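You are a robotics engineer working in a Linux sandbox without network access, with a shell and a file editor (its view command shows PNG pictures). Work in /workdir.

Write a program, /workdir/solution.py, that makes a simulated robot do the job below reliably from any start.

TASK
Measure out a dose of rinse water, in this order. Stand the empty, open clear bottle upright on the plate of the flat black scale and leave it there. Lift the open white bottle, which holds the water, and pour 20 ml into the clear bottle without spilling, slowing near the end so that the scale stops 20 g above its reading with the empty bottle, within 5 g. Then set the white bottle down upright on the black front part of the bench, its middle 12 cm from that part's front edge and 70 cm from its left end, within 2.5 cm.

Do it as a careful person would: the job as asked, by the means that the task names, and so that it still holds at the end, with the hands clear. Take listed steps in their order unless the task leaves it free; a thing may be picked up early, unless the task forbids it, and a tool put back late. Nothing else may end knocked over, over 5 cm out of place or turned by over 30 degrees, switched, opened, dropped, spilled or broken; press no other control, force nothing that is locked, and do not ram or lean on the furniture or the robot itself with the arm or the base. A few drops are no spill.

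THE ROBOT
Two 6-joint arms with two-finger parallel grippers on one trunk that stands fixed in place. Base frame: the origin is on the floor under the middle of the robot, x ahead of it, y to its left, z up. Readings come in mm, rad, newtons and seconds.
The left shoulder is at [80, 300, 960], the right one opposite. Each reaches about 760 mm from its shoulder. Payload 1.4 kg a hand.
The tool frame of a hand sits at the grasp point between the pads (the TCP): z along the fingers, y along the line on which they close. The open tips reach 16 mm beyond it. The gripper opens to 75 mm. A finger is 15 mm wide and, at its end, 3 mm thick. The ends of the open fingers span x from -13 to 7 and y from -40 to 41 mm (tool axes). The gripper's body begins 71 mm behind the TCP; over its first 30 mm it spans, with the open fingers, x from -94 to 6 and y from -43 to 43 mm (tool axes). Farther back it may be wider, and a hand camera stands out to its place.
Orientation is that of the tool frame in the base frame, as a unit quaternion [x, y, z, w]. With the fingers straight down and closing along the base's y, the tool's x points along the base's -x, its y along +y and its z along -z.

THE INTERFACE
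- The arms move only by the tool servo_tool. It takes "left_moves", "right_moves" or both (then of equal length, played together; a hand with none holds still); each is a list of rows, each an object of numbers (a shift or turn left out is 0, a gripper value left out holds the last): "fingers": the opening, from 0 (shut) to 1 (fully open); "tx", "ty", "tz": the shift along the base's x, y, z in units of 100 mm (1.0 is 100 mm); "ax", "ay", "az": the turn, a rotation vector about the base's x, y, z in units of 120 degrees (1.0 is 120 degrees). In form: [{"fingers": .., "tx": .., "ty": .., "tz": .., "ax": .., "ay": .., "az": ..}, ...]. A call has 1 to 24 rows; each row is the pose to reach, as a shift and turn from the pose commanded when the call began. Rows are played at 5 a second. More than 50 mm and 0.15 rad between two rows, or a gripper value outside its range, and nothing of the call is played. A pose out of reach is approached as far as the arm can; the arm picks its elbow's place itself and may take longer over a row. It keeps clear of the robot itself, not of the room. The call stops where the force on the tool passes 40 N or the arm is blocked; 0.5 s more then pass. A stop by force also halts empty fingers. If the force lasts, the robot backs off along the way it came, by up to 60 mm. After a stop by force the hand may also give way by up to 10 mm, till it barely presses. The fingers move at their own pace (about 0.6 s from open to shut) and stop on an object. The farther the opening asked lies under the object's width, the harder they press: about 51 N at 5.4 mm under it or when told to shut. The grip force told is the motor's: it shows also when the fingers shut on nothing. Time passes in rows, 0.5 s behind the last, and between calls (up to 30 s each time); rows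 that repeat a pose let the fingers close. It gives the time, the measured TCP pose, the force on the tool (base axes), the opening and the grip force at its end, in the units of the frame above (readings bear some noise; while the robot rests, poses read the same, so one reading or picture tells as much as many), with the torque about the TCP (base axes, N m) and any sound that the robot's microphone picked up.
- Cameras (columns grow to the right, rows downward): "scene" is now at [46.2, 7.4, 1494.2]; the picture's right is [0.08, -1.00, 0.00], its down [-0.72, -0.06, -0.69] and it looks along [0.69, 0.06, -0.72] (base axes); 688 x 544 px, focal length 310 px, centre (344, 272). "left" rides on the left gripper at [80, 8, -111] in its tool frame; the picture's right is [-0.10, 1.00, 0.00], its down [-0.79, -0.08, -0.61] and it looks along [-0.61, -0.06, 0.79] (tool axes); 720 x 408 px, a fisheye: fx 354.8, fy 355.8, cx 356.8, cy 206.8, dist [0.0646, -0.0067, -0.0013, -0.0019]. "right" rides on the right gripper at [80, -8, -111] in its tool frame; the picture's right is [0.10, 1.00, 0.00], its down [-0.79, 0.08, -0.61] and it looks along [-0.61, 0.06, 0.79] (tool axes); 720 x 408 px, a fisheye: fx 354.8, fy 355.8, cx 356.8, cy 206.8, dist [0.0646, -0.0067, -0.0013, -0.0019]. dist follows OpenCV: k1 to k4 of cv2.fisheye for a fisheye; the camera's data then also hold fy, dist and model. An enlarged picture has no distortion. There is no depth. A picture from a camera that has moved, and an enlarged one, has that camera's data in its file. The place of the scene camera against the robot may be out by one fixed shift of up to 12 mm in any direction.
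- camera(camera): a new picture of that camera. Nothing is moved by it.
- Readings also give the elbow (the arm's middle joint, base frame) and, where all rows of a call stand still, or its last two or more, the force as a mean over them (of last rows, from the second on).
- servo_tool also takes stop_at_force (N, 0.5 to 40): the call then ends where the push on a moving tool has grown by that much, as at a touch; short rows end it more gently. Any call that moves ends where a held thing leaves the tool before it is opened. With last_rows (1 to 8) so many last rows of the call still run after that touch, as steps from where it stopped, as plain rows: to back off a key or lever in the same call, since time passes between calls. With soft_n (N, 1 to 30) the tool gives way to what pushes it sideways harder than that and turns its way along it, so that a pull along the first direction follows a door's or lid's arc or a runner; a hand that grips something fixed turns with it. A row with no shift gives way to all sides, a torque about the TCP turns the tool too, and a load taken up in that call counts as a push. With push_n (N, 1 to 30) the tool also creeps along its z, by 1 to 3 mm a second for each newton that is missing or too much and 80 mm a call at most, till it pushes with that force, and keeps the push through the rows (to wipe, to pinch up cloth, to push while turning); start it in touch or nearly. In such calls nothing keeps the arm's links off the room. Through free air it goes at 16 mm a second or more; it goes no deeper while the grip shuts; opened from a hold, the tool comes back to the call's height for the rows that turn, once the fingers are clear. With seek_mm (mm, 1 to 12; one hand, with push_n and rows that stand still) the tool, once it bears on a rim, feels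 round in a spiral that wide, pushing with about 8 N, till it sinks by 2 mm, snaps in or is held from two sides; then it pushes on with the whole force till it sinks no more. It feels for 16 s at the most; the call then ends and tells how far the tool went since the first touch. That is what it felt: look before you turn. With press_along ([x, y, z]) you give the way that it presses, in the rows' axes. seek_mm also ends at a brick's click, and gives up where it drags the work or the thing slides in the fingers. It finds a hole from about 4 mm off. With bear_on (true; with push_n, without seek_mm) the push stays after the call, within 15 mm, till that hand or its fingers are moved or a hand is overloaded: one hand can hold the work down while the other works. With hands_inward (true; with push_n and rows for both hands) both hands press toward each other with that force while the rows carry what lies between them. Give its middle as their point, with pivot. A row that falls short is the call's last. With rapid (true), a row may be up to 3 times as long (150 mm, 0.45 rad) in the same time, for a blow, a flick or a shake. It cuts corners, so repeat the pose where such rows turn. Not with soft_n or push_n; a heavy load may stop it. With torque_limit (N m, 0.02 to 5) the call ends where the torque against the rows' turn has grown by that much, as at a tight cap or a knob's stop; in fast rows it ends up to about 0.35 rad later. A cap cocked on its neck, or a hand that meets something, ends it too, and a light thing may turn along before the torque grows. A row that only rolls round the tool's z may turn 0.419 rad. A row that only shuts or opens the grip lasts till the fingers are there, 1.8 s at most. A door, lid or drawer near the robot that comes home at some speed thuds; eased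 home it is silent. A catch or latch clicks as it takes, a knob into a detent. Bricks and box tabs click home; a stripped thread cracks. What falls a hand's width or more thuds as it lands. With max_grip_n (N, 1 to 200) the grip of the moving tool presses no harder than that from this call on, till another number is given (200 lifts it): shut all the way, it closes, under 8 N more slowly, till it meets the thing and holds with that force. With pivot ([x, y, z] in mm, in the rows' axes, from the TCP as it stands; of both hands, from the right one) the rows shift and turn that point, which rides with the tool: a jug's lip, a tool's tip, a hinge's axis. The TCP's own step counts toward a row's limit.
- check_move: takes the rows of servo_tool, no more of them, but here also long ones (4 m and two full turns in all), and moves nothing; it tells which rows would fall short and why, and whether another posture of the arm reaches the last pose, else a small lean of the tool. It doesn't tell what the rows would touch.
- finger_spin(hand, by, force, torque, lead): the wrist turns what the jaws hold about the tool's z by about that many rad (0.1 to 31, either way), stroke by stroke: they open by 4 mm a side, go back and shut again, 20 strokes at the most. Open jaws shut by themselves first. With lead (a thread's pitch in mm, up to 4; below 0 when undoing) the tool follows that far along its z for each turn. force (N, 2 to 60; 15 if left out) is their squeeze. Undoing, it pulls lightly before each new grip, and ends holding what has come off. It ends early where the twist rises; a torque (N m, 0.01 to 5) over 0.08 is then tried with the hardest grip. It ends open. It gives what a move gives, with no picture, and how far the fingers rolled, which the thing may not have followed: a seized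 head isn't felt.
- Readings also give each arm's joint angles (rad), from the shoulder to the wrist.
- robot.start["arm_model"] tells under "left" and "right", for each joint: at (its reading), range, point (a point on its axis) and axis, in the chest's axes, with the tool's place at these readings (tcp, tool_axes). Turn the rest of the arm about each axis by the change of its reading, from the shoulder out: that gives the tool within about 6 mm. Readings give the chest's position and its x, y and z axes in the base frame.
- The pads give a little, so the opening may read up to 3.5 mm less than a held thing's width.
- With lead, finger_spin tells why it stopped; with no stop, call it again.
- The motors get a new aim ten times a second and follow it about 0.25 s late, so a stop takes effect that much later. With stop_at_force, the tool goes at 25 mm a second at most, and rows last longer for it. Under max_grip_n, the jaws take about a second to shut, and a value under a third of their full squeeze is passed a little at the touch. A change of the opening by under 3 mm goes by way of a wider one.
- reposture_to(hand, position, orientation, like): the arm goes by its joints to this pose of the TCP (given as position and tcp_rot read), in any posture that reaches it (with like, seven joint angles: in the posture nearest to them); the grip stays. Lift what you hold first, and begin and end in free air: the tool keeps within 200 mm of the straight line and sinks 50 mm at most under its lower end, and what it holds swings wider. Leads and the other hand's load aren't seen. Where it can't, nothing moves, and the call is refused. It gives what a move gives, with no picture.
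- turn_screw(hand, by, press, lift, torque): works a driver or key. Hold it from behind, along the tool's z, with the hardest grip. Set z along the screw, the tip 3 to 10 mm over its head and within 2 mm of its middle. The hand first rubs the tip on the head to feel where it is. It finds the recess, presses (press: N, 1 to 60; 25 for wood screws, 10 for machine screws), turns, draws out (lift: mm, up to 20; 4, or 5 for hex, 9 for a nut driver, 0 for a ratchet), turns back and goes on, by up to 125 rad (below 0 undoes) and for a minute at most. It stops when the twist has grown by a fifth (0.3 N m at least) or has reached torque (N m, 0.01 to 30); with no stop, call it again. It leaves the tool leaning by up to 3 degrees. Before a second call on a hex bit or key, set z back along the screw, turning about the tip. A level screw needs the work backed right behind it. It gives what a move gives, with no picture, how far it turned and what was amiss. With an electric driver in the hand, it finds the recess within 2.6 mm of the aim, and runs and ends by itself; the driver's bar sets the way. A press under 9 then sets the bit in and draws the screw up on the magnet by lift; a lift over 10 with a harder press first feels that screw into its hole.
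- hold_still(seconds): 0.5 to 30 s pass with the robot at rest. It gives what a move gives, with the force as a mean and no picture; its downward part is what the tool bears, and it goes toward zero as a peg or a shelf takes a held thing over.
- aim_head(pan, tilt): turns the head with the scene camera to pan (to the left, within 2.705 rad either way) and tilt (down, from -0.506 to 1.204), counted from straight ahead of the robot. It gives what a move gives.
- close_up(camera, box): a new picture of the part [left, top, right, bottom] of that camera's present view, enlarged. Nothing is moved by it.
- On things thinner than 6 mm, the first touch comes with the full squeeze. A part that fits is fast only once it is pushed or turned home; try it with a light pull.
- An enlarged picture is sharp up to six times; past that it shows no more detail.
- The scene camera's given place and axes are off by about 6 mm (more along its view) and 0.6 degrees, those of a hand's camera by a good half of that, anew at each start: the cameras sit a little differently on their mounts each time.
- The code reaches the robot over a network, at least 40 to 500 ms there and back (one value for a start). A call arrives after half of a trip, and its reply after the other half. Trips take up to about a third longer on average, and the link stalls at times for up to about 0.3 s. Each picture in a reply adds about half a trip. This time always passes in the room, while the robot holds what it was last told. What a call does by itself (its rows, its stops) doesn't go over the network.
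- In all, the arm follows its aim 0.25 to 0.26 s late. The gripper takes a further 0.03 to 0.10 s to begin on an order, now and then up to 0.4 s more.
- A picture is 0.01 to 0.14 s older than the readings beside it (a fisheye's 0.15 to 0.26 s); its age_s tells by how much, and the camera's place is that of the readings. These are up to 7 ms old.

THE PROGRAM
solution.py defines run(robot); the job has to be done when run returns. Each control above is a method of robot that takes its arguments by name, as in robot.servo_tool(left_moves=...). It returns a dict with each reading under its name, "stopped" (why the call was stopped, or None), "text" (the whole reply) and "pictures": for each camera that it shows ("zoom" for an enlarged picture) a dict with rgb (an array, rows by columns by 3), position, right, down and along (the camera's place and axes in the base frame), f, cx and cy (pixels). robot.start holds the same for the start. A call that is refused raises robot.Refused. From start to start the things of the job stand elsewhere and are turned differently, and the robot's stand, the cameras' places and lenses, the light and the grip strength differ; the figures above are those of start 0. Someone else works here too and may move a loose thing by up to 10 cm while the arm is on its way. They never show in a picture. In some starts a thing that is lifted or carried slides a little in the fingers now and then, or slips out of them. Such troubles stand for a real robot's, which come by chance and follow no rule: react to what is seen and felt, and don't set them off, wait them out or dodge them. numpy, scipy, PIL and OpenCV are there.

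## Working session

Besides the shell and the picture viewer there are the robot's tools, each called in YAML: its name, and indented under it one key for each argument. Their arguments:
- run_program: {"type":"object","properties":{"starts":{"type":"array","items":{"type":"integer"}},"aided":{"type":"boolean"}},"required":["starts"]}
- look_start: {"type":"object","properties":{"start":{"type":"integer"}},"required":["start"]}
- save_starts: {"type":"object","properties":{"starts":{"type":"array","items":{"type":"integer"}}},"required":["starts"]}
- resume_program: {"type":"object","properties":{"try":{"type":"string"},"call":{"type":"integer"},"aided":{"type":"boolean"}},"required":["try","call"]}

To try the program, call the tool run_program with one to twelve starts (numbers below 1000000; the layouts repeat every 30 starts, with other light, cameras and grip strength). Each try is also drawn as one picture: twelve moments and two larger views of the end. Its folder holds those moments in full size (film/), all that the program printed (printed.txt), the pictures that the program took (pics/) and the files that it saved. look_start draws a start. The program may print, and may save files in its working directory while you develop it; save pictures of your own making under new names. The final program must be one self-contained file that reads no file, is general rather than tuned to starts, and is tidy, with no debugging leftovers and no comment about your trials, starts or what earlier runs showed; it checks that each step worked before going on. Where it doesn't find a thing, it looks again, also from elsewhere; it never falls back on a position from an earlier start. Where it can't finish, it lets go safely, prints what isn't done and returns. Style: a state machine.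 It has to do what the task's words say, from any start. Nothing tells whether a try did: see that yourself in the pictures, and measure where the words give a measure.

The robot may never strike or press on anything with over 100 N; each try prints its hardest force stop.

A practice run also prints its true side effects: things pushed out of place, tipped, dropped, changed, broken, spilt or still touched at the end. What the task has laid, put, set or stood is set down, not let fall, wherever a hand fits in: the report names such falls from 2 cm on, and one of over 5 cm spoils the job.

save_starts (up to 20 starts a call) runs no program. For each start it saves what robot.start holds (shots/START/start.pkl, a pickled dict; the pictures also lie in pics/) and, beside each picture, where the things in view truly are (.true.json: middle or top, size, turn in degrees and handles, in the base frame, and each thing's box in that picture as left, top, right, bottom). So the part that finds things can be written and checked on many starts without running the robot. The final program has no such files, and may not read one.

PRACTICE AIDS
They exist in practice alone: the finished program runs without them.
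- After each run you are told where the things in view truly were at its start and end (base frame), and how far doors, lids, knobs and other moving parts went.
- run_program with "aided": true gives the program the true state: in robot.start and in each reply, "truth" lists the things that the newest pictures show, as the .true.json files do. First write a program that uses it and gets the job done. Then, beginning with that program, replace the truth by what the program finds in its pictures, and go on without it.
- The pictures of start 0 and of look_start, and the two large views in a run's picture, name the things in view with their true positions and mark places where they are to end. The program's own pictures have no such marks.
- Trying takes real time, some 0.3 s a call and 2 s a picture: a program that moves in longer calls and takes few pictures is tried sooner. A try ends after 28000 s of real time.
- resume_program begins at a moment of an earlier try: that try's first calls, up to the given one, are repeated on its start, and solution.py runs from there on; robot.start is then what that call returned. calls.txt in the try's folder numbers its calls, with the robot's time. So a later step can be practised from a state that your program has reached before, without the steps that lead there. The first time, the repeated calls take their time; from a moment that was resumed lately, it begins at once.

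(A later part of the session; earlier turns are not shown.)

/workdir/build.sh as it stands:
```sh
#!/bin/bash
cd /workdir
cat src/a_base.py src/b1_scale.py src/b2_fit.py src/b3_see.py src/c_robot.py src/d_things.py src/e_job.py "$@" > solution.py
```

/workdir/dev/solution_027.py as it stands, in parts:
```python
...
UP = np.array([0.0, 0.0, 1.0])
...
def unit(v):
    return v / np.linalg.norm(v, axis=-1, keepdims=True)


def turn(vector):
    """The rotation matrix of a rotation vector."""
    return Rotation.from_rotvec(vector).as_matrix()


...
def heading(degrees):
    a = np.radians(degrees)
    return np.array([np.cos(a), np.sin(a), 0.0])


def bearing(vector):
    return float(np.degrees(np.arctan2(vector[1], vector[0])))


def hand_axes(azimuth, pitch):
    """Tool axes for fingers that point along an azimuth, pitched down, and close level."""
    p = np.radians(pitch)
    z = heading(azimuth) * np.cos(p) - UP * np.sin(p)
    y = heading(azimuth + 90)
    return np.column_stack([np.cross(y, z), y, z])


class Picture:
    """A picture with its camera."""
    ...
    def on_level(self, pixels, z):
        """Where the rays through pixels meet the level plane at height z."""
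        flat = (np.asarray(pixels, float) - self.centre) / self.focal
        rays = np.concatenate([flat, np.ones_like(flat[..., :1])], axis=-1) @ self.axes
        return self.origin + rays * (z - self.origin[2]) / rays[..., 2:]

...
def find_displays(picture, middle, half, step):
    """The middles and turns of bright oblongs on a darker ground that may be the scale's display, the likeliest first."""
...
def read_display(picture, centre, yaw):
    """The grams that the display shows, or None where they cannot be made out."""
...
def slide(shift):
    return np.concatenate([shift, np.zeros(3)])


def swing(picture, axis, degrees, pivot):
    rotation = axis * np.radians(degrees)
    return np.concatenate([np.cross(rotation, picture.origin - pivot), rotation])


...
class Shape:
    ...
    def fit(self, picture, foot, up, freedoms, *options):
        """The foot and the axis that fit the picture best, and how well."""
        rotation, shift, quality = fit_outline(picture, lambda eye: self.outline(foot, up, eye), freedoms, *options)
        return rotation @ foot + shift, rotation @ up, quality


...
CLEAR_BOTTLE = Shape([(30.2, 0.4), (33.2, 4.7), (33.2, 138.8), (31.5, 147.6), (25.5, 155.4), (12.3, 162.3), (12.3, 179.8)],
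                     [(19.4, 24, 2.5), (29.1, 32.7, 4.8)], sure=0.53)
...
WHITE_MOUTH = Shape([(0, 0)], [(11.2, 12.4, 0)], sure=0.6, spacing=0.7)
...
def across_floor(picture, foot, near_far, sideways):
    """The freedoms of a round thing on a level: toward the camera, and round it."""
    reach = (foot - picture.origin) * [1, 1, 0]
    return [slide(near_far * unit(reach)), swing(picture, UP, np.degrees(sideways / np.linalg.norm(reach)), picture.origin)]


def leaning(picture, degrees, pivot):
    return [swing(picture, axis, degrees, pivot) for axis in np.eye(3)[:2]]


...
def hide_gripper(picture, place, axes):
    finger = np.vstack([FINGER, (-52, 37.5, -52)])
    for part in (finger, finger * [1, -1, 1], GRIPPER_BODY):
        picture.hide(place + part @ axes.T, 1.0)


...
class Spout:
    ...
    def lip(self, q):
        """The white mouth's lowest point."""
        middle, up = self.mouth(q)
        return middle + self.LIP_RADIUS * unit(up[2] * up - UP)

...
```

run_program:
  starts: [138,146,147]
  aided: true

```text
start 138: the program ran to its end; ended at 476 s after 312 calls; force stops 0; side effects: none; picture: runs/028_start138/film.png
truly, at the start (base frame, mm): clear spray bottle middle [589.0, 243.0, 850.0], turned 175.0 degrees; parcel scale pan top [620.0, 70.0, 778.0], turned -90.0 degrees; alcohol refill bottle middle [647.0, -147.0, 835.0], turned 38.0 degrees; repair bench top [840.0, -40.0, 760.0], turned -90.0 degrees; red refill cap middle [600.0, -250.0, 768.0], turned -90.0 degrees; parcel scale tare button middle [516.0, 15.0, 779.0], slid to -0.0 (shut 0.0, open 2.0); parcel scale middle [602.0, 70.0, 769.0], turned -90.0 degrees; red socket switch middle [750.0, 303.0, 798.0], turned to -12.0 degrees (shut -12.0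, open 12.0); spray button middle [676.0, 528.0, 776.0], slid to -0.0 (shut 0.0, open 5.0); white phone frame middle [777.0, -319.0, 764.0], turned -63.0 degrees; white spray head middle [777.0, 559.0, 776.0], turned -73.0 degrees; steel screw tray middle [777.0, 120.0, 766.0], turned -86.0 degrees
truly, at the end (base frame, mm): clear spray bottle middle [594.0, 51.0, 868.0], turned 146.0 degrees; parcel scale pan top [620.0, 70.0, 778.0], turned -90.0 degrees; alcohol refill bottle middle [516.0, -137.0, 835.0], turned 44.0 degrees; repair bench top [840.0, -40.0, 760.0], turned -90.0 degrees
truly, parts that move: parcel scale tare button slides from 0 (shut) to 2 (open) mm: -0 at the start, -0 to -0 on the way, -0 at the end; red socket switch turns from -12 (shut) to 12 (open) degrees: -12 at the start, -12 to -12 on the way, -12 at the end; spray button slides from 0 (shut) to 5 (open) mm: -0 at the start, -0 to -0 on the way, -0 at the end
9 9.8]
 392.7 #253   creep 79.95 read 79.92 lip [ 0.2 -2.1  8. ] astray 2.3 daim [ 0  0  0  0  0 -9] dq [ 0  0  0  0  0 -7]
 392.7 #254   glance [0.59, 0.9] err [ 0.   0.2 -0.1] tilt 80.0 read 79.9 true 78 lip [0.4 1.4 9.8]
 392.7 #255   grams 49 tilt 80.0 read 79.9 true 78 lip [1.  0.7 9.8]
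 396.8 #257   grams 50 tilt 80.0 read 79.9 true 78 lip [1.  0.7 9.8]
 398.5 #258   creep 80.27 read 80.23 lip [ 0.2 -2.1  7.9] astray 2.3 daim [ 0  0  0  0  0 -8] dq [ 0  0  0  0  0 -7]
 398.5 #259   glance [0.56, 0.87] err [-0.  -0.  -0.1] tilt 80.3 read 80.2 true 79 lip [0.5 1.2 8.5]
 398.5 #260   grams 53 tilt 80.3 read 80.2 true 79 lip [0.5 1.2 8.5]
 403.1 #262   grams 54 tilt 80.3 read 80.2 true 79 lip [0.5 1.2 8.5]
 404.7 #263   creep 80.44 read 80.54 lip [ 0.6 -2.2  7.5] astray 2.3 daim [ 0  0  0  0  0 -5] dq [ 0  0  0  0  0 -7]
 404.7 #264   glance [0.54, 0.9] err [ 0.  -0.1  0.3] tilt 80.4 read 80.5 true 79 lip [0.5 0.9 9.5]
 404.7 #265   grams 56 tilt 80.4 read 80.5 true 79 lip [0.5 0.9 9.5]
 408.6 #267   grams 57 tilt 80.4 read 80.5 true 79 lip [0.5 0.9 9.5]
 410.3 #268   creep 80.69 read 80.86 lip [ 0.1 -2.4  7.9] astray 2.6 daim [ 0  0  0  0  0 -6] dq [-1  0  0  0  0 -7]
 410.3 #269   glance [0.54, 0.9] err [0.  0.1 0. ] tilt 80.7 read 80.9 true 79 lip [1.2 1.3 9.5]
 410.3 #270   grams 59 tilt 80.7 read 80.9 true 79 lip [1.2 1.3 9.5]
 413.9 #271   creep 75.69 read 75.91 lip [ 1.5 -1.9  8.9] astray 2.8 daim [  0   0   0  13   0 121] dq [  2   0   0  11   0 110]
 413.9 #271 WEIGH [1340 s]
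 415.3 #273   grams 59 tilt 75.7 read 75.9 true 74 lip [ 1.5  0.9 11.1]
 417.1 #275   grams 59 tilt 75.7 read 75.9 true 74 lip [ 1.5  0.8 11.1]
 418.9 #277   grams 59 tilt 75.7 read 75.9 true 74 lip [ 1.5  0.8 11.1]
 421.2 #278   creep 68.00 read 67.14 lip [-5.9  3.6 21.2] astray 2.9 daim [  0   0   0 -41  51 211] dq [ -1   0   1 -35  41 215]
 427.8 #280 PLACE_WHITE [1381 s]
 444.2 #291   lags [ 0.7 -1.3 -1.2 -0.5 -0.2 -1.1 -0.3  3.6  7.5 -0.1] landed at 1.4
 444.2 #292   before opening [ 515. -137.  760.] 1
 448.6 #294   set white bottle offset [ 3.8  7.7 11.1]
 448.6 #294 SURVEY [1411 s]
 466.8 #304   grams 59 
 466.8 #305   look_for clear bottle 35 [1.1] [ 0.6 -3.8  0. ]
 466.8 #306   look_for white bottle 85 [1.11] [-0.2 -3.5  0. ]
 466.8 #306   goal err [ 0.4 -1.7  0. ] display [516.   65.7 778. ] -0.5115585327148438
 472.3 #308   grams 59 
 474.1 #310   grams 59 
 475.9 #312   grams 59 
Poured 21 g; the white bottle stands 6 mm from its goal.
 475.9 #312 END [1447 s]

start 146: the program ran to its end; ended at 321 s after 191 calls; force stops 0; side effects: none; picture: runs/028_start146/film.png
truly, at the start (base frame, mm): clear spray bottle middle [535.0, 247.0, 850.0], turned 50.0 degrees; parcel scale pan top [568.0, 46.0, 778.0], turned -90.0 degrees; alcohol refill bottle middle [578.0, -164.0, 835.0], turned 154.0 degrees; repair bench top [840.0, -90.0, 760.0], turned -90.0 degrees; red refill cap middle [600.0, -300.0, 768.0], turned -90.0 degrees; parcel scale tare button middle [464.0, -9.0, 779.0], slid to -0.0 (shut 0.0, open 2.0); parcel scale middle [550.0, 46.0, 769.0], turned -90.0 degrees; spray button middle [676.0, 478.0, 776.0], slid to -0.0 (shut 0.0, open 5.0); red socket switch middle [750.0, 253.0, 798.0], turned to -12.0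 degrees (shut -12.0, open 12.0); white spray head middle [777.0, 509.0, 776.0], turned -73.0 degrees; steel screw tray middle [725.0, 96.0, 766.0], turned -86.0 degrees; white phone frame middle [777.0, -369.0, 764.0], turned -63.0 degrees
truly, at the end (base frame, mm): clear spray bottle middle [555.0, 32.0, 868.0], turned 21.0 degrees; parcel scale pan top [568.0, 46.0, 778.0], turned -90.0 degrees; alcohol refill bottle middle [512.0, -191.0, 835.0], turned 149.0 degrees; repair bench top [840.0, -90.0, 760.0], turned -90.0 degrees
truly, parts that move: parcel scale tare button slides from 0 (shut) to 2 (open) mm: -0 at the start, -0 to -0 on the way, -0 at the end; spray button slides from 0 (shut) to 5 (open) mm: -0 at the start, -0 to -0 on the way, -0 at the end; red socket switch turns from -12 (shut) to 12 (open) degrees: -12 at the start, -12 to -12 on the way, -12 at the end
8.88 lip [ 1.3 -3.3  6.7] astray 2.8 daim [  0   0   0  14   0 -10] dq [ 1  1 -1 11  2 -8]
 226.8 #132   glance [0.6, 0.88] err [-0.  -0.1  0.1] tilt 78.8 read 78.9 true 79 lip [ 2.4 -4.8  8.5]
 226.8 #133   grams 53 tilt 78.8 read 78.9 true 79 lip [ 2.4 -4.8  8.5]
 231.6 #135   grams 53 tilt 78.8 read 78.9 true 79 lip [ 2.4 -4.8  8.5]
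 233.6 #136   creep 79.18 read 79.16 lip [ 1.2 -3.8  6.8] astray 3.4 daim [ 0  0  0  0  0 -6] dq [ 0 -1  0  3  0 -6]
 233.6 #137   glance [0.59, 0.89] err [ 0.   0.2 -0.2] tilt 79.2 read 79.2 true 79 lip [ 2.4 -5.   8.5]
 233.6 #138   grams 54 tilt 79.2 read 79.2 true 79 lip [ 2.4 -5.   8.5]
 238.4 #140   grams 54 tilt 79.2 read 79.1 true 79 lip [ 2.4 -5.1  8.5]
 240.4 #141   creep 79.37 read 79.16 lip [ 1.4 -3.5  7.2] astray 3.3 daim [ 0  0  0  0  0 -5] dq [ 0  0 -1  1  2  0]
 240.4 #142   glance [0.6, 0.88] err [-0.  -0.1 -0. ] tilt 79.4 read 79.2 true 79 lip [ 2.4 -5.1  9.5]
 240.4 #143   grams 54 tilt 79.4 read 79.2 true 79 lip [ 2.4 -5.1  9.5]
 244.5 #145   grams 54 tilt 79.4 read 79.2 true 79 lip [ 2.4 -5.1  9.5]
 246.7 #146   creep 79.41 read 79.65 lip [ 1.4 -3.5  7.6] astray 3.5 daim [ 0  0  0  0  0 -5] dq [  0   0  -1  -1   0 -10]
 246.7 #147   glance [0.62, 0.88] err [-0.  -0.1 -0. ] tilt 79.4 read 79.7 true 80 lip [ 2.5 -5.5  9.2]
 246.7 #148   grams 60 tilt 79.4 read 79.7 true 80 lip [ 2.5 -5.5  9.2]
 250.9 #149   creep 74.41 read 74.43 lip [ 0.4 -2.3 10.8] astray 4.2 daim [  0   0   0   1  13 124] dq [ -1  -2   1   1   8 113]
 250.9 #149 WEIGH [761 s]
 252.3 #151   grams 61 tilt 74.4 read 74.5 true 75 lip [ 2.3 -3.1 11.8]
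 254.5 #153   grams 61 tilt 74.4 read 74.5 true 75 lip [ 2.3 -3.1 11.8]
 256.7 #155   grams 61 tilt 74.4 read 74.5 true 75 lip [ 2.3 -3.1 11.8]
 259.3 #156   creep 68.00 read 67.53 lip [-3.8  3.4 21.6] astray 4.0 daim [  0   0   0 -35  38 161] dq [  0   0   0 -34  28 157]
 266.2 #158 PLACE_WHITE [804 s]
 285.1 #170   lags [ 0.5  0.2  0.4  0.6  0.9 -0.3 -0.4  2.7  7.  -0.8] landed at 0.2
 285.1 #171   before opening [ 512. -191.  760.] 0
 289.8 #173   set white bottle offset [-17.   19.3   2.3]
 289.8 #173 SURVEY [835 s]
 308.4 #183   grams 61 
 308.4 #184   look_for clear bottle 35 [0.96] [ 18.2 -17.8  -0. ]
 308.4 #185   look_for white bottle 85 [1.02] [ 18.1 -21.1   0. ]
 308.4 #185   goal err [ 18.8 -21.3   0. ] display [479.  28. 778.] 0.0
 315.7 #187   grams 61 
 317.9 #189   grams 61 
 320.2 #191   grams 61 
Poured 23 g; the white bottle stands 2 mm from its goal.
 320.2 #191 END [875 s]

start 147: the program ran to its end; ended at 263 s after 205 calls; force stops 0; side effects: none; picture: runs/028_start147/film.png
truly, at the start (base frame, mm): clear spray bottle middle [568.0, 173.0, 850.0], turned 162.0 degrees; parcel scale pan top [618.0, -1.0, 778.0], turned -90.0 degrees; alcohol refill bottle middle [624.0, -168.0, 835.0], turned -29.0 degrees; repair bench top [890.0, -140.0, 760.0], turned -90.0 degrees; red refill cap middle [650.0, -350.0, 768.0], turned -90.0 degrees; parcel scale tare button middle [514.0, -56.0, 779.0], slid to -0.0 (shut 0.0, open 2.0); parcel scale middle [600.0, -1.0, 769.0], turned -90.0 degrees; white spray head middle [827.0, 459.0, 776.0], turned -73.0 degrees; red socket switch middle [800.0, 203.0, 798.0], turned to -12.0 degrees (shut -12.0, open 12.0)
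truly, at the end (base frame, mm): clear spray bottle middle [587.0, -14.0, 868.0], turned 141.0 degrees; parcel scale pan top [618.0, -1.0, 778.0], turned -90.0 degrees; alcohol refill bottle middle [561.0, -234.0, 835.0], turned -38.0 degrees; repair bench top [890.0, -140.0, 760.0], turned -90.0 degrees
truly, parts that move: parcel scale tare button slides from 0 (shut) to 2 (open) mm: -0 at the start, -0 to -0 on the way, -0 at the end; red socket switch turns from -12 (shut) to 12 (open) degrees: -12 at the start, -12 to -12 on the way, -12 at the end; spray button slides from 0 (shut) to 5 (open) mm: -0 at the start, -0 to -0 on the way, -0 at the end
.0 #146   creep 81.14 read 81.17 lip [-0.8 -3.4  7.7] astray 3.5 daim [ 0  0  0  0  0 -9] dq [ 0 -1  0 -1  0 -7]
 193.0 #147   glance [0.56, 0.83] err [-0.   0.  -0.6] tilt 81.1 read 81.2 true 79 lip [ 0.9 -0.7  8.5]
 193.0 #148   grams 45 tilt 81.1 read 81.2 true 79 lip [ 0.9 -0.7  8.5]
 196.7 #150   grams 47 tilt 81.1 read 81.2 true 79 lip [ 0.9 -0.8  8.5]
 197.9 #151   creep 81.50 read 81.52 lip [-0.6 -3.3  6.7] astray 2.9 daim [ 0  0  0  0  0 -7] dq [ 0  0  0  0  1 -7]
 197.9 #152   glance [0.59, 0.84] err [ 0.  -0.   0.8] tilt 81.5 read 81.5 true 79 lip [ 0.9 -1.   8.5]
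 197.9 #153   grams 50 tilt 81.5 read 81.5 true 79 lip [ 0.9 -1.   9.5]
 201.0 #155   grams 51 tilt 81.5 read 81.5 true 79 lip [ 0.9 -1.   9.5]
 202.3 #156   creep 81.85 read 81.80 lip [-0.4 -3.2  8. ] astray 3.5 daim [ 0  0  0  0  0 -6] dq [ 1  0 -1  0  0 -5]
 202.3 #157   glance [0.54, 0.82] err [-0.  -0.1 -0.1] tilt 81.8 read 81.8 true 79 lip [ 0.9 -1.2  9.5]
 202.3 #158   grams 54 tilt 81.8 read 81.8 true 79 lip [1.1 0.2 9.5]
 205.3 #160   grams 55 tilt 81.8 read 81.8 true 79 lip [ 1.1  0.2 10.5]
 206.5 #161   creep 81.96 read 82.18 lip [-1.2 -3.1  8.5] astray 3.7 daim [ 0  0  0  0  0 -3] dq [-1  0  0 -2  0 -7]
 206.5 #162   glance [0.54, 0.85] err [0.1 0.3 0.1] tilt 82.0 read 82.2 true 80 lip [1.1 0.  9.2]
 206.5 #163   grams 57 tilt 82.0 read 82.2 true 80 lip [1.1 0.  9.2]
 209.3 #164   creep 76.96 read 77.41 lip [ 0.5 -1.7 10. ] astray 3.0 daim [  0   0   0  29   0 109] dq [ 2  1  0  5  0 96]
 209.3 #164 WEIGH [718 s]
 210.4 #166   grams 57 tilt 77.0 read 77.4 true 75 lip [ 1.7  0.5 11.8]
 211.8 #168   grams 57 tilt 77.0 read 77.4 true 75 lip [ 1.7  0.5 11.8]
 213.1 #170   grams 57 tilt 77.0 read 77.4 true 75 lip [ 1.7  0.5 11.8]
 215.2 #171   creep 68.00 read 67.82 lip [-5.4  3.1 20.3] astray 3.4 daim [  0   0   0 -34  31 213] dq [  0   0   0 -21  28 210]
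 221.6 #173 PLACE_WHITE [760 s]
 235.4 #184   lags [ 1.  -1.3 -0.1 -1.7 -0.1 -0.7  0.5  3.1  7.6 -1.2] landed at 0.4
 235.4 #185   before opening [ 561. -234.  760.] 0
 239.3 #187   set white bottle offset [-5.5 14.6 11.5]
 239.3 #187 SURVEY [786 s]
 256.0 #197   grams 57 
 256.0 #198   look_for clear bottle 35 [1.05] [  3.6 -14.1   0. ]
 256.0 #199   look_for white bottle 85 [1.04] [  1.8 -16.3   0. ]
 256.0 #199   goal err [  2.1 -10.3   0. ] display [516.5 -14.2 778. ] 0.0
 260.3 #201   grams 57 
 261.6 #203   grams 57 
 263.0 #205   grams 57 
Poured 19 g; the white bottle stands 1 mm from its goal.
 263.0 #205 END [819 s]
```

```bash
cd /workdir; ./build.sh; md5sum solution.py dev/solution_027.py; grep -n "^ *[0-9.]* #.* [A-Z_]* \[\|correct\|poise\|cut short\|:" runs/028_start138/printed.txt | cut -c1-200 | head -70
```

```text
296a7a7c94421b94565521ee6c73ac89  solution.py
296a7a7c94421b94565521ee6c73ac89  dev/solution_027.py
1:   0.0 #  0 SURVEY [0 s]
6:  18.0 # 12 FETCH_CLEAR [28 s]
17:  46.6 # 26 PLACE_CLEAR [63 s]
23:  69.3 # 42 TARE [99 s]
28:  77.2 # 50 FETCH_WHITE [111 s]
39: 100.1 # 64 BRING [147 s]
43:BRING: the white bottle's mouth is not to be seen
44: 111.1 # 70 RECOVER [170 s]
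48: 129.8 # 79 SURVEY [197 s]
53: 148.5 # 91 TARE [226 s]
58: 164.4 # 99 FETCH_WHITE [244 s]
69: 188.3 #113 BRING [284 s]
77: 207.3 #125 AIM [334 s]
78: 213.7 #126   poise lip [-5.4  4.7 18.4] astray 0.4 elbow 75 miss [ 0  1  1  5 -1  3]
84: 222.3 #133   correct [-0.6  0.6 -0.3] slid 0.0 lip [-5.7  5.5 18. ] astray 1.4 tilt 68.0 read 67.5 true 67 lip [-5.5  7.9 19.2]
85: 222.3 #133 POUR [386 s]
138: 301.5 #187 WEIGH [778 s]
142:the pour was cut short
144: 308.7 #194 AIM [803 s]
145: 309.9 #195   poise lip [-5.9  5.  17.9] astray 1.0 elbow 75 miss [0 3 1 1 1 0]
151: 318.8 #202   correct [ 1.5 -3.7 -0.2] slid 2.5 lip [-4.7  0.9 17.6] astray 3.0 tilt 68.0 read 66.7 true 66 lip [-3.6  3.8 19.5]
152: 323.2 #203   poise lip [-6.8  5.8 28.5] astray 3.6 elbow 70 miss [ -1 -10   2 -13   4   2]
153: 324.4 #204   poise lip [-3.8  5.6 13.8] astray 3.1 elbow 70 miss [ 2 10 -6 15 -3 -2]
154: 325.6 #205   poise lip [-8.   5.3 15.4] astray 2.6 elbow 70 miss [-3  7 -1  6  4  0]
155: 326.8 #206   poise lip [-4.1  5.4 18.7] astray 0.5 elbow 70 miss [ 2  1  0  3 -1  0]
161: 335.2 #213   correct [-3.5 -2.7  0.7] slid 4.6 lip [-7.2  2.7 20.2] astray 2.5 tilt 68.0 read 66.7 true 66 lip [-6.5  5.1 21.5]
162: 339.1 #214   poise lip [-4.4  5.8 29.2] astray 5.2 elbow 66 miss [  1 -14   5 -12  -5  -1]
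163: 340.3 #215   poise lip [-6.2  6.2 14.3] astray 3.9 elbow 65 miss [ 0 11 -6 10  2  5]
164: 341.5 #216   poise lip [-5.9  5.1 14.5] astray 2.6 elbow 66 miss [ 0  3 11 -6  0 -2]
165: 342.7 #217   poise lip [-5.6  5.9 24.6] astray 2.6 elbow 65 miss [  0  -2 -14  18   1   5]
166: 343.9 #218   poise lip [-5.6  5.4 18.2] astray 0.8 elbow 66 miss [ 0 -1  9 -8 -2 -2]
172: 352.0 #225   correct [0.5 0.  0.7] slid 4.6 lip [-5.   5.3 19.8] astray 0.4 tilt 68.0 read 67.5 true 67 lip [-3.6  7.9 21.2]
173: 352.0 #225 POUR [984 s]
212: 413.9 #271 WEIGH [1340 s]
217: 427.8 #280 PLACE_WHITE [1381 s]
221: 448.6 #294 SURVEY [1411 s]
230: 475.9 #312 END [1447 s]
```

```bash
cd /workdir; diff <(cut -d' ' -f1,4 runs/027_start138/calls.txt) <(cut -d' ' -f1,4 runs/028_start138/calls.txt) | head -20; grep "creep\|glance" runs/028_start146/printed.txt | cut -c1-170 | sed -n 1,60p
```

```text
24c24
< 24 camera
---
> 24 servo_tool
27c27
< 27 servo_tool
---
> 27 close_up
31c31
< 31 close_up
---
> 31 servo_tool
40c40
< 40 servo_tool
---
> 40 camera
72,73c72,73
< 72 camera
< 73 close_up
---
 125.0 # 72   glance [0.69, 1.55] err [-0.5 -0.4 -4.1] tilt 55.0 read 54.6 true 55 lip [-27.9  -1.4  21. ]
 129.1 # 75   glance [0.55, 1.47] err [-0.3 -1.6 -4.3] tilt 55.0 read 54.6 true 55 lip [-27.1  -0.8  21. ]
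 134.9 # 78   glance [0.67, 1.54] err [-0.5 -0.2 -4.2] tilt 55.0 read 54.7 true 55 lip [-27.1  -0.8  21. ]
 141.8 # 80   glance [0.61, 1.4] err [0.1 0.2 0.1] tilt 68.0 read 67.6 true 68 lip [-4.2  5.5 19.9]
 145.8 # 83   glance [0.61, 1.28] err [0.  0.1 0.3] tilt 68.0 read 67.6 true 68 lip [-4.2  5.5 20.9]
 151.0 # 86   glance [0.62, 1.43] err [0.  0.2 0. ] tilt 68.0 read 67.6 true 68 lip [-4.2  5.4 21.9]
 157.9 # 87   creep 72.00 read 72.40 lip [-1.8  2.7 13.9] astray 0.7 daim [  0   0   0  25 -23 -99] dq [   1   -2   -6   38  -13 -103]
 157.9 # 88   glance [0.6, 1.3] err [ 0.   0.2 -0.3] tilt 72.0 read 72.4 true 73 lip [-1.2  2.1 15.4]
 163.2 # 89   creep 74.00 read 74.29 lip [-0.1  1.4 10.8] astray 0.4 daim [  0   0   0  23 -15 -44] dq [  1   0  -2  13  -8 -43]
 163.2 # 90   glance [0.6, 1.21] err [-0.  -0.2  0.3] tilt 74.0 read 74.3 true 75 lip [ 0.7  0.2 12.8]
 168.3 # 92   creep 74.64 read 74.52 lip [-0.2  0.9 11.3] astray 1.1 daim [ 0  0  0  0  0 -7] dq [ 0 -1  1  0  0 -5]
 168.3 # 93   glance [0.6, 1.21] err [0.1 0.4 0.1] tilt 74.6 read 74.5 true 75 lip [ 0.7  0.  12.8]
 173.1 # 95   creep 74.87 read 74.77 lip [0.3 0.4 9.8] astray 0.8 daim [ 0  0  0 10  0 -8] dq [-1  0  0  7 -6 -9]
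 173.1 # 96   glance [0.6, 1.18] err [0.  0.1 0.2] tilt 74.9 read 74.8 true 75 lip [ 1.3 -1.2 11.8]
 177.5 # 98   creep 75.12 read 75.46 lip [ 0.7 -0.1 10. ] astray 1.4 daim [ 0  0  0  0  0 -7] dq [  1  -2   1   1   0 -14]
 177.5 # 99   glance [0.6, 1.14] err [ 0.   0.2 -0.1] tilt 75.1 read 75.5 true 76 lip [ 1.5 -1.7 11.5]
 182.5 #101   creep 75.81 read 75.46 lip [ 0.8  0.2 10.1] astray 1.3 daim [  0   0   0   0   0 -12] dq [ 0  0 -1  2  0  0]
 182.5 #102   glance [0.59, 1.13] err [-0.  -0.1  0.1] tilt 75.8 read 75.5 true 76 lip [ 1.5 -1.7 11.5]
 187.1 #104   creep 75.81 read 76.06 lip [ 0.8  0.  10.4] astray 1.6 daim [ 0  0  0  0  0 -7] dq [  0  -1   0   0   0 -12]
 187.1 #105   glance [0.61, 1.1] err [-0.  -0.1 -0.2] tilt 75.8 read 76.1 true 76 lip [ 1.6 -0.8 12.5]
 192.0 #107   creep 76.41 read 76.43 lip [ 1.  -1.1  8.7] astray 1.8 daim [  0   0   0  10   0 -10] dq [ 0 -1  1  7 -1 -9]
 192.0 #108   glance [0.6, 1.1] err [0.1 0.2 0.3] tilt 76.4 read 76.4 true 77 lip [ 1.6 -2.4 10.2]
 196.8 #110   creep 76.78 read 76.93 lip [ 0.9 -2.2  7.2] astray 2.1 daim [ 0  0  0  0  0 -7] dq [  0  -1   1   9   0 -11]
 196.8 #111   glance [0.59, 1.07] err [0.1 0.4 0.1] tilt 76.8 read 76.9 true 77 lip [ 2.2 -3.4  9.2]
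 201.5 #113   creep 77.28 read 77.08 lip [ 1.7 -1.7  7.4] astray 1.6 daim [ 0  0  0  0  0 -9] dq [ 1  1 -1  0  0 -3]
 201.5 #114   glance [0.6, 1.01] err [-0.1 -0.4  0.3] tilt 77.3 read 77.1 true 78 lip [ 2.3 -3.6  8.8]
 205.6 #116   creep 77.43 read 77.61 lip [ 1.9 -2.   7.9] astray 2.3 daim [ 0  0  0  0  0 -7] dq [  1   0  -1   0   0 -11]
 205.6 #117   glance [0.6, 0.98] err [-0.1 -0.2 -0.2] tilt 77.4 read 77.6 true 78 lip [ 2.3 -4.1  8.8]
 212.4 #121   creep 77.97 read 77.86 lip [ 0.9 -2.3  8. ] astray 2.6 daim [ 0  0  0  0  0 -9] dq [-1  0  0  0  0 -5]
 212.4 #122   glance [0.59, 0.97] err [0.1 0.3 0.3] tilt 78.0 read 77.9 true 78 lip [ 2.3 -4.2  9.8]
 219.8 #126   creep 78.21 read 78.53 lip [ 1.  -2.1  8.5] astray 2.7 daim [ 0  0  0  0  0 -7] dq [  0   0   0   1   0 -14]
 219.8 #127   glance [0.59, 0.89] err [0.  0.  0.1] tilt 78.2 read 78.5 true 79 lip [ 2.6 -3.3  9.5]
 226.8 #131   creep 78.77 read 78.88 lip [ 1.3 -3.3  6.7] astray 2.8 daim [  0   0   0  14   0 -10] dq [ 1  1 -1 11  2 -8]
 226.8 #132   glance [0.6, 0.88] err [-0.  -0.1  0.1] tilt 78.8 read 78.9 true 79 lip [ 2.4 -4.8  8.5]
 233.6 #136   creep 79.18 read 79.16 lip [ 1.2 -3.8  6.8] astray 3.4 daim [ 0  0  0  0  0 -6] dq [ 0 -1  0  3  0 -6]
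 233.6 #137   glance [0.59, 0.89] err [ 0.   0.2 -0.2] tilt 79.2 read 79.2 true 79 lip [ 2.4 -5.   8.5]
 240.4 #141   creep 79.37 read 79.16 lip [ 1.4 -3.5  7.2] astray 3.3 daim [ 0  0  0  0  0 -5] dq [ 0  0 -1  1  2  0]
 240.4 #142   glance [0.6, 0.88] err [-0.  -0.1 -0. ] tilt 79.4 read 79.2 true 79 lip [ 2.4 -5.1  9.5]
 246.7 #146   creep 79.41 read 79.65 lip [ 1.4 -3.5  7.6] astray 3.5 daim [ 0  0  0  0  0 -5] dq [  0   0  -1  -1   0 -10]
 246.7 #147   glance [0.62, 0.88] err [-0.  -0.1 -0. ] tilt 79.4 read 79.7 true 80 lip [ 2.5 -5.5  9.2]
 250.9 #149   creep 74.41 read 74.43 lip [ 0.4 -2.3 10.8] astray 4.2 daim [  0   0   0   1  13 124] dq [ -1  -2   1   1   8 113]
 259.3 #156   creep 68.00 read 67.53 lip [-3.8  3.4 21.6] astray 4.0 daim [  0   0   0 -35  38 161] dq [  0   0   0 -34  28 157]
```

```bash
cd /workdir; cat src/a_base.py | sed -n 1,140p; cat src/b2_fit.py
```

```text
"""Measure out a dose of rinse water on a scale.

The left hand stands the clear bottle on the scale and then watches its mouth. The right hand
pours from the white bottle while the head's camera reads the display, and sets that bottle down
at its goal. Things are found by fitting their outlines to the edges in the pictures.
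"""

from enum import Enum, auto

import cv2
import numpy as np
from scipy.spatial.transform import Rotation

UP = np.array([0.0, 0.0, 1.0])

# Sizes of the things of the job, in mm.
BENCH_Z = 760.0
PLATE_Z = 778.0
BENCH_LENGTH = 1200.0
BLACK_DEPTHS = (274.0, 260.0)  # of the front part: at its left end, and at its right end up to the mat
DISPLAY_SIZE = (24.4, 60.5)
PLATE_BEHIND_DISPLAY = 105.0

# What the task asks for.
DOSE, DOSE_TOLERANCE = 20.0, 5.0
GOAL_FROM_FRONT = 120.0
GOAL_FROM_LEFT = 700.0


class Setback(Exception):
    """A step did not work, but it may after tidying up and looking again."""


class Failure(Exception):
    """A step did not work, and trying again would do harm."""


# ---------------------------------------------------------------- geometry

def unit(v):
    return v / np.linalg.norm(v, axis=-1, keepdims=True)


def turn(vector):
    """The rotation matrix of a rotation vector."""
    return Rotation.from_rotvec(vector).as_matrix()


def turn_between(start, end):
    """The rotation vector that takes one orientation to another."""
    return Rotation.from_matrix(end @ start.T).as_rotvec()


def heading(degrees):
    a = np.radians(degrees)
    return np.array([np.cos(a), np.sin(a), 0.0])


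def bearing(vector):
    return float(np.degrees(np.arctan2(vector[1], vector[0])))


def hand_axes(azimuth, pitch):
    """Tool axes for fingers that point along an azimuth, pitched down, and close level."""
    p = np.radians(pitch)
    z = heading(azimuth) * np.cos(p) - UP * np.sin(p)
    y = heading(azimuth + 90)
    return np.column_stack([np.cross(y, z), y, z])


class Picture:
    """A picture with its camera."""

    def __init__(self, data):
        self.rgb = np.asarray(data["rgb"])
        self.height, self.width = self.rgb.shape[:2]
        self.origin = np.array(data["position"], float)
        rows = np.array([data["right"], data["down"], data["along"]], float)
        self.axes = Rotation.from_matrix(rows).as_matrix()
        self.focal = np.array([data["f"], data.get("fy", data["f"])], float)
        self.centre = np.array([data["cx"], data["cy"]], float) - 0.5
        self.fisheye = data["dist"] if data.get("model") == "fisheye" else None
        self.seen = np.ones((self.height, self.width), np.float32)

    def project(self, points):
        local = (np.asarray(points, float) - self.origin) @ self.axes.T
        if self.fisheye is None:
            return self.centre + self.focal * local[..., :2] / np.maximum(local[..., 2:], 1.0)
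        off = np.maximum(np.linalg.norm(local[..., :2], axis=-1, keepdims=True), 1e-9)
        angle = np.arctan2(off, local[..., 2:])
        bent = angle * (1 + sum(k * angle ** (2 * i + 2) for i, k in enumerate(self.fisheye)))
        return self.centre + self.focal * local[..., :2] / off * bent

    def on_level(self, pixels, z):
        """Where the rays through pixels meet the level plane at height z."""
        flat = (np.asarray(pixels, float) - self.centre) / self.focal
        rays = np.concatenate([flat, np.ones_like(flat[..., :1])], axis=-1) @ self.axes
        return self.origin + rays * (z - self.origin[2]) / rays[..., 2:]

    def contains(self, pixels, margin=0):
        return np.all((pixels >= margin) & (pixels <= np.array([self.width, self.height]) - 1 - margin), axis=-1)

    def hide(self, corners, margin):
        """Leave what lies within a polygon, and so many mm round it, out of all fitting."""
        border = np.linspace(corners, np.roll(corners, -1, axis=0), 6, axis=1).reshape(-1, 3)
        polygon = np.clip(self.project(border), -8000, 8000).astype(np.int32)
        cv2.fillPoly(self.seen, [polygon], 0)
        cv2.polylines(self.seen, [polygon], True, 0, max(1, int(2 * margin * self.pixels_per_mm(border))))

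    def pixels_per_mm(self, points):
        return self.focal[0] / np.linalg.norm(points - self.origin, axis=-1).mean()

    def grey(self):
        return cv2.cvtColor(self.rgb, cv2.COLOR_RGB2GRAY).astype(np.float32)


def sample(image, pixels):
    """The image's values at an array of (column, row) places."""
    flat = np.asarray(pixels, np.float32).reshape(-1, 2)
    count = len(flat)
    flat = np.concatenate([flat, np.zeros((-count % 1024, 2), np.float32)]).reshape(-1, 1024, 2)
    values = cv2.remap(image, flat, None, cv2.INTER_LINEAR, borderMode=cv2.BORDER_REPLICATE)
    return values.reshape(-1, *image.shape[2:])[:count].reshape(*np.shape(pixels)[:-1], *image.shape[2:])


# ---------------------------------------------------------------- fitting outlines
#
# An outline is an array of marks. Each mark is a point on an edge and the direction across
# that edge toward its brighter side. A freedom is a way in which the outline may lie off its
# expected place: a shift and a turn about the camera, each as large as is usual.

def edge_image(picture, blur):
    """The sharp part of the brightness slope, measured against the slopes nearby; nought where nothing is seen."""
    seen = picture.seen
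    smooth = cv2.GaussianBlur(picture.rgb[..., 1] * seen, None, blur) / (cv2.GaussianBlur(seen, None, blur) + 1e-4)
    slope = np.dstack([cv2.Sobel(smooth, -1, 1, 0), cv2.Sobel(smooth, -1, 0, 1)]) * (seen * blur / 8)[..., None]
    power, broad = (slope ** 2).sum(axis=2), cv2.GaussianBlur(slope, None, 2.5 * blur + 2)
    sharp = np.clip(1 - (slope * broad).sum(axis=2) / (power + 1e-3), 0, 1)
    edges = slope * (1.3 * sharp * seen / np.sqrt(cv2.GaussianBlur(power, None, 1.5 * blur) + 4.0))[..., None]
    return np.pad(edges[1:-1, 1:-1], ((1, 1), (1, 1), (0, 0)))


def fit_outline(picture, outline, freedoms, coarse, fine, reversed_worth=-1.0):
    """The turn and shift that lay an outline best on the picture's edges, and how well (about 0 to 1).

    outline(eye) gives the marks as seen from eye. Many guesses are bred side by side while the
    picture's blur goes down from coarse to fine, both in mm at the outline. reversed_worth is how
    much an edge counts whose darker side is the one that should be brighter."""
    random = np.random.default_rng(0)
    freedoms, eye = np.array(freedoms), picture.origin
    size = len(freedoms)

    def motions(guesses):
        twists = guesses @ freedoms
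        rotations = turn(twists[:, 3:])
        return rotations, eye + np.einsum("nij,nj->ni", rotations, twists[:, :3] - eye)

    def pixels(guesses, points):
        rotations, shifts = motions(guesses)
        return picture.project(points @ rotations.transpose(0, 2, 1) + shifts[:, None])

    def agreement(guesses):
        slopes = np.einsum("nmk,mk->nm", sample(edges, pixels(guesses, points)), across)
        return np.maximum(np.where(slopes < 0, -reversed_worth * slopes, slopes), -0.3)

    def best_of(broods):
        flat = broods.reshape(-1, size)
        merits = (agreement(flat).mean(axis=1) - 0.008 * (flat ** 2).sum(axis=1)).reshape(broods.shape[:2])
        return broods[np.arange(len(broods)), merits.argmax(axis=1)][np.argsort(-merits.max(axis=1))]

    guesses = np.zeros((1, size))
    for stage, blur in enumerate(np.geomspace(coarse, fine, 5)):
        (rotation,), (shift,) = motions(guesses[:1])
        marks = outline(rotation.T @ (eye - shift))[::3 if stage == 0 else 1]
        points, at = marks[:, 0], pixels(guesses[:1], marks[:, 0])[0]
        across = unit(pixels(guesses[:1], points + 0.1 * marks[:, 1])[0] - at)
        blur = max(0.8, blur * picture.pixels_per_mm(points @ rotation.T + shift))
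        edges = edge_image(picture, blur)
        effect = ((pixels(guesses[0] + 0.01 * np.eye(size), points) - at) * across).sum(axis=2) / (0.01 * blur)
        stride = np.linalg.cholesky(np.linalg.inv(effect @ effect.T / len(points) + np.eye(size))).T
        if stage == 0:
            guesses = best_of(random.uniform(-2.2, 2.2, (60, int(np.clip(2 / np.linalg.det(stride), 10, 400)), size)))
        alike = np.linalg.norm((guesses[:, None] - guesses) @ np.linalg.inv(stride), axis=2) < 1.0
        guesses = guesses[~np.triu(alike, 1).any(axis=0)][:(60, 24, 10, 4, 2)[stage]]
        for scatter in (0.8, 0.5, 0.3) if stage < 4 else np.geomspace(0.6, 0.05, 8):
            steps = random.normal(0, scatter, (len(guesses), size * (4 + 3 * stage), size)) @ stride
            steps[:, 0] = 0
            guesses = best_of(guesses[:, None] + steps)
    (rotation,), (shift,) = motions(guesses[:1])
    at = pixels(guesses[:1], points)[0]
    in_view = (picture.contains(at) * sample(picture.seen, at)).sum()
    return rotation, shift, float(agreement(guesses[:1]).sum() / max(in_view, 0.3 * len(points)))


def slide(shift):
    return np.concatenate([shift, np.zeros(3)])


def swing(picture, axis, degrees, pivot):
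    rotation = axis * np.radians(degrees)
    return np.concatenate([np.cross(rotation, picture.origin - pivot), rotation])


def line_marks(start, end, brighter, count):
    points = np.linspace(start, end, 2 * count + 1)[1::2]
    return np.stack([points, np.broadcast_to(brighter, points.shape)], axis=1)


def around(radius, height, angle):
    return np.column_stack(np.broadcast_arrays(radius * np.cos(angle), radius * np.sin(angle), height))


class Shape:
    """A round thing: its profile as (radius, height) and its bright rings as (inner, outer, height).

    A fit whose quality passes `sure` is beyond what other things reach by chance. `reversed_worth` is
    for views from the side, where a shaded thing may be darker than what lies behind it."""

    def __init__(self, profile, rings, sure, spacing=3.0, reversed_worth=-1.0):
        self.profile, self.rings = np.array(profile, float), rings
        self.sure, self.spacing, self.reversed_worth = sure, spacing, reversed_worth
        self.height, self.radius = self.profile[-1, 1], self.profile[:, 0].max()

    def outline(self, foot, up, eye):
        """The marks of the thing's edges, seen from eye."""
        level = (eye - foot) @ up
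        toward = eye - foot - level * up
        distance = np.linalg.norm(toward)

        def spread(low, high, length):
            return np.linspace(low, high, 2 * int(round(length / self.spacing)) + 1)[1::2]

        def grazing(radius, height, lean):
            return np.arccos(np.clip((radius + np.tan(lean) * (height - level)) / distance, -1, 1))

        def arc(radius, height, angle, brighter):
            points = around(radius, height, angle)
            across = unit(np.cross(points - (distance, 0, level), around(1, 0, angle + np.pi / 2)))
            return np.stack([points, across * np.sign((across * brighter).sum(axis=1, keepdims=True))], axis=1)

        steps = np.diff(self.profile, axis=0)
        leans = [-1.57, *np.arctan2(-steps[:, 0], steps[:, 1]), 1.57]
        marks = []
        for corner, step, lean in zip(self.profile, steps, leans[1:]):
            radius, height = spread(corner, corner + step, np.linalg.norm(step)).T
            angle = grazing(radius, height, lean)
            side = np.stack([around(radius, height, angle), -around(np.cos(lean), np.sin(lean), angle)], axis=1)
            marks.append(side[np.abs(np.cos(angle)) < 0.95])
        for (radius, height), below, above in zip(self.profile, leans, leans[1:]):
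            first, last = grazing(radius, height, below), grazing(radius, height, max(above, below))
            angle, lean = spread(first, last, radius * abs(last - first)), (below + above) / 2
            marks.append(arc(radius, height, angle, -around(np.cos(lean), np.sin(lean), angle)))
        for inner, outer, height in self.rings:
            for radius, sign in ((inner, 1), (outer, -1)):
                angle = spread(0, np.pi, 0.6 * np.pi * radius)
                marks.append(arc(radius, height, angle, around(sign, 0, angle)))
        marks = np.concatenate(marks)
        marks = np.concatenate([marks, marks * [1, -1, 1]]) @ [toward / distance, np.cross(up, toward / distance), up]
        marks[:, 0] += foot
        return marks

    def fit(self, picture, foot, up, freedoms, *options):
        """The foot and the axis that fit the picture best, and how well."""
        rotation, shift, quality = fit_outline(picture, lambda eye: self.outline(foot, up, eye), freedoms, *options)
        return rotation @ foot + shift, rotation @ up, quality
```

```bash
cd /workdir; cat > dev/q53.py <<'EOF'
"""lip place against the clear mouth, from the pictures of any run: per picture (depth by the ring's size), and by two views"""
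import sys,glob,json,cv2,pickle,numpy as np
G={'__name__':'x'}; exec(open('/workdir/dev/solution_027.py').read(),G); globals().update({k:v for k,v in G.items() if k[0]!='_'})
np.set_printoptions(precision=1,suppress=True,linewidth=200)
def load(f):
    d=json.load(open(f)); d['rgb']=cv2.imread(f[:-5]+'.png')[:,:,::-1].copy(); return d
def reading(d):
    p=Picture(d); mid=p.on_level(np.array([p.width/2,p.height/2]),778.)
    for c,y in find_displays(p,mid,(55,70),.5):
        g=read_display(p,c,y)
        if g is not None: return g
MOUNT=Rotation.from_matrix(np.array([[-.1,1,0],[-.79,-.08,-.61],[-.61,-.06,.79]])).as_matrix()
T,A=heading(128),heading(38); H=CLEAR_BOTTLE.height
def analyse(run):
    files=sorted(glob.glob(f'runs/{run}/pics/*.json')); out=[]; full=None; g=None; base=None; tilt=68; last=None
    for f in files:
        d=json.load(open(f)); n=int(f.split('/')[-1][:3])
        if f.endswith('_left.json'): full=f; base=None; continue
        if not f.endswith('_zoom.json'): continue
        if d['position'][2]>1300:
            if out: g=reading(load(f)); out.append(dict(n=n,g=g))
            continue
        if base is None:
            p=Picture(load(full)); view=min((-35,-57),key=lambda v:abs(v-bearing(p.axes[2])))
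            ax=hand_axes(view,41); place=H*UP-145*heading(view)-15*UP
            read=(p.origin.copy(),p.axes.copy()); p.origin=place+ax@[80,8,-111]; p.axes=MOUNT@ax.T
            hide_gripper(p,place,ax)
            foot,up,q=CLEAR_BOTTLE.fit(p,np.zeros(3),UP,[*across_floor(p,np.zeros(3),12,12),slide(7*UP),*leaning(p,3,p.origin)],3,.5)
            R=turn(np.cross(up,UP)); base=(R@(p.origin-foot),read[1].T@p.axes@R.T,view); last=None
        p=Picture(load(f)); p.origin=base[0]; p.axes=p.axes@base[1]
        ray=unit(H*UP-p.origin); side=unit(np.cross(UP,ray))
        found,_,q1=CLEAR_BOTTLE.fit(p,np.zeros(3),UP,[slide(2*side),slide(2*UP)],1.0,.3)
        best=None
        for tl,off in ([(55,(-32,0,24)),(68,(-5,5,20))] if last is None else [last]):
            u=turn(-np.radians(tl)*A)@UP; e=H*UP+np.array(off)@[T,A,UP]-11*unit(u[2]*u-UP)
            fr=[slide(5*side),slide(5*UP),slide(8*ray),*(swing(p,a,4,e) for a in (side,unit(np.cross(side,u))))]
            r=WHITE_MOUTH.fit(p,e,u,fr,1.5,.3)
            if best is None or r[2]>best[2]: best=r
        ring,u,q2=best; lip=ring+11*unit(u[2]*u-UP)-found-H*UP; tl=np.degrees(np.arccos(u[2]))
        off=np.array([lip@T,lip@A,lip[2]]); last=(min(tl+2,80),off)
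        out.append(dict(n=n,view=base[2],lip=off,tilt=tl,yaw=bearing(u),q=(q1,q2),ray=unit(ring-p.origin),ring=ring-found-H*UP,side=lip@side))
    return out
if __name__=='__main__':
  for run in sys.argv[1:]:
    out=analyse(run); pickle.dump(out,open(f'v/lip_{run}.pkl','wb')); prev=None
    for o in out:
        if 'g' in o: print(o['n'],'g',o['g'],end='; '); continue
        two=''
        if prev and prev['view']!=o['view']:
            J=[np.eye(3)-np.outer(x['ray'],x['ray']) for x in (prev,o)]
            r=np.linalg.solve(sum(J),J[0]@prev['ring']+J[1]@o['ring']); two='depth by two views minus by size %.1f'%((r-o['ring'])@o['ray'])
        print('\n',o['n'],o['view'],'lip',o['lip'],'side %.1f tilt %.1f yaw %.1f'%(o['side'],o['tilt'],o['yaw']),np.round(o['q'],2).tolist(),two,end='  '); prev=o
    print()
EOF
time python dev/q53.py 027_start138
```

```text
 86 -35 lip [-33.6  -3.7  19.1] side -12.0 tilt 53.3 yaw 127.7 [0.66, 1.56]   
 89 -57 lip [-34.7  -3.7  19.2] side 1.0 tilt 53.2 yaw 127.2 [0.58, 1.49] depth by two views minus by size -0.8  
 93 -35 lip [-35.1  -2.3  19.2] side -11.1 tilt 53.5 yaw 128.4 [0.69, 1.53] depth by two views minus by size -4.6  
 95 -35 lip [-47.4  -6.5  20.6] side -18.3 tilt 51.8 yaw 126.4 [0.65, 0.25]   
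 99 -57 lip [-5.7  5.7 17.6] side 6.4 tilt 66.3 yaw 122.0 [0.65, 1.28] depth by two views minus by size 68.8  
 103 -35 lip [-5.4  6.  18.1] side 4.5 tilt 66.5 yaw 123.0 [0.67, 1.41] depth by two views minus by size -1.0  
 106 -35 lip [-5.4  4.4 17.5] side 2.9 tilt 66.4 yaw 122.5 [0.63, 1.42]   
 110 -57 lip [-5.7  4.3 17.8] side 4.9 tilt 66.6 yaw 121.8 [0.62, 1.3] depth by two views minus by size -0.7  
 113 -35 lip [-5.4  4.6 18.2] side 3.2 tilt 66.6 yaw 122.6 [0.66, 1.41] depth by two views minus by size -1.1  
 116 -35 lip [-1.   1.5 12.6] side 1.2 tilt 70.4 yaw 124.8 [0.64, 1.33]   
 118 -35 lip [ 1.7 -0.1  9.6] side 0.3 tilt 72.5 yaw 126.2 [0.63, 1.21]   119 g 38; 
 122 -35 lip [ 1.7 -0.4  9.3] side 0.0 tilt 73.0 yaw 126.5 [0.61, 1.2]   123 g 38; 
 125 -35 lip [ 1.8 -0.5  9.4] side -0.1 tilt 73.5 yaw 127.3 [0.62, 1.18]   126 g 38; 
 128 -35 lip [ 1.2 -0.8  8.7] side -0.5 tilt 74.9 yaw 128.3 [0.62, 1.15]   129 g 38; 
 132 -35 lip [ 1.2 -0.9  8.9] side -0.6 tilt 75.5 yaw 129.0 [0.63, 1.13]   133 g 38; 
 135 -35 lip [ 2.2 -1.1  8.8] side -0.6 tilt 76.7 yaw 130.2 [0.64, 1.09]   136 g 38; 
 139 -35 lip [ 2.4 -1.3  8.7] side -0.7 tilt 77.2 yaw 131.0 [0.64, 1.06]   140 g 38; 
 142 -35 lip [ 0.7 -1.3  8.8] side -1.1 tilt 78.5 yaw 130.6 [0.64, 1.03]   143 g 38; 
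 145 -35 lip [ 0.2 -1.5  8.8] side -1.4 tilt 78.7 yaw 130.9 [0.64, 1.03]   146 g 38; 
 149 -35 lip [-0.4 -1.5  8.7] side -1.6 tilt 78.9 yaw 129.9 [0.63, 0.98]   150 g 38; 
 152 -35 lip [-0.  -1.7  8.6] side -1.7 tilt 78.4 yaw 130.0 [0.62, 0.97]   153 g 38; 
 155 -35 lip [ 0.6 -2.1  8.4] side -1.9 tilt 77.6 yaw 130.0 [0.61, 0.96]   156 g 38; 
 159 -35 lip [ 0.6 -2.3  8.3] side -2.0 tilt 78.6 yaw 129.8 [0.62, 0.91]   160 g 39; 
 162 -35 lip [ 0.1 -2.3  8.3] side -2.2 tilt 78.1 yaw 130.9 [0.61, 0.92]   163 g 42; 165 g 42; 
 168 -35 lip [ 0.3 -2.5  8.3] side -2.3 tilt 78.4 yaw 130.7 [0.61, 0.91]   169 g 44; 171 g 44; 
 173 -35 lip [ 0.9 -2.8  8.3] side -2.5 tilt 78.2 yaw 131.8 [0.58, 0.93]   174 g 47; 176 g 48; 
 178 -35 lip [ 0.9 -2.8  8.5] side -2.5 tilt 79.1 yaw 130.9 [0.59, 0.89]   180 g 48; 182 g 48; 
 184 -35 lip [ 0.3 -3.1  8.2] side -2.9 tilt 79.4 yaw 131.7 [0.58, 0.88]   185 g 51; 187 g 52; 
 189 -35 lip [ 1.6 -3.1  8.9] side -2.6 tilt 80.1 yaw 131.1 [0.6, 0.9]   190 g 54; 193 g 55; 
 195 -35 lip [ 1.5 -3.4  8.5] side -2.9 tilt 80.4 yaw 132.0 [0.55, 0.91]   196 g 58; 199 g 58; 201 g 58; 203 g 58; 232 g 58; 233 g 58; 234 g None; 235 g None; 237 g 58; 239 g 58; 241 g 58; 
real	1m24.139s
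user	1m21.573s
sys	0m2.021s
```

```bash
cd /workdir; python - <<'EOF'
import cv2,numpy as np
ts=[]
for n in (156,160,163,165,169,174,180,185,190,196,199,203):
    im=cv2.imread(f'runs/027_start138/pics/{n}_zoom.png'); h,w=im.shape[:2]
    c=im[:int(h*.62)]; c=cv2.resize(c,(400,int(400*c.shape[0]/w)),interpolation=cv2.INTER_AREA); c=(255*(c/255.)**.7).astype(np.uint8); cv2.putText(c,str(n),(5,20),0,.7,(0,255,0),2); ts.append(c)
cv2.imwrite('v/a.png',np.vstack([np.hstack(ts[i:i+4]) for i in (0,4,8)]))
EOF
nproc; (ls -d runs/022_* runs/023_* runs/027_* | xargs -n1 basename | grep -v "131\|138" | OMP_NUM_THREADS=1 xargs -P 4 -I{} sh -c 'python dev/q53.py {} > v/lip_{}.txt 2>&1' &) 
```

```text
2
```

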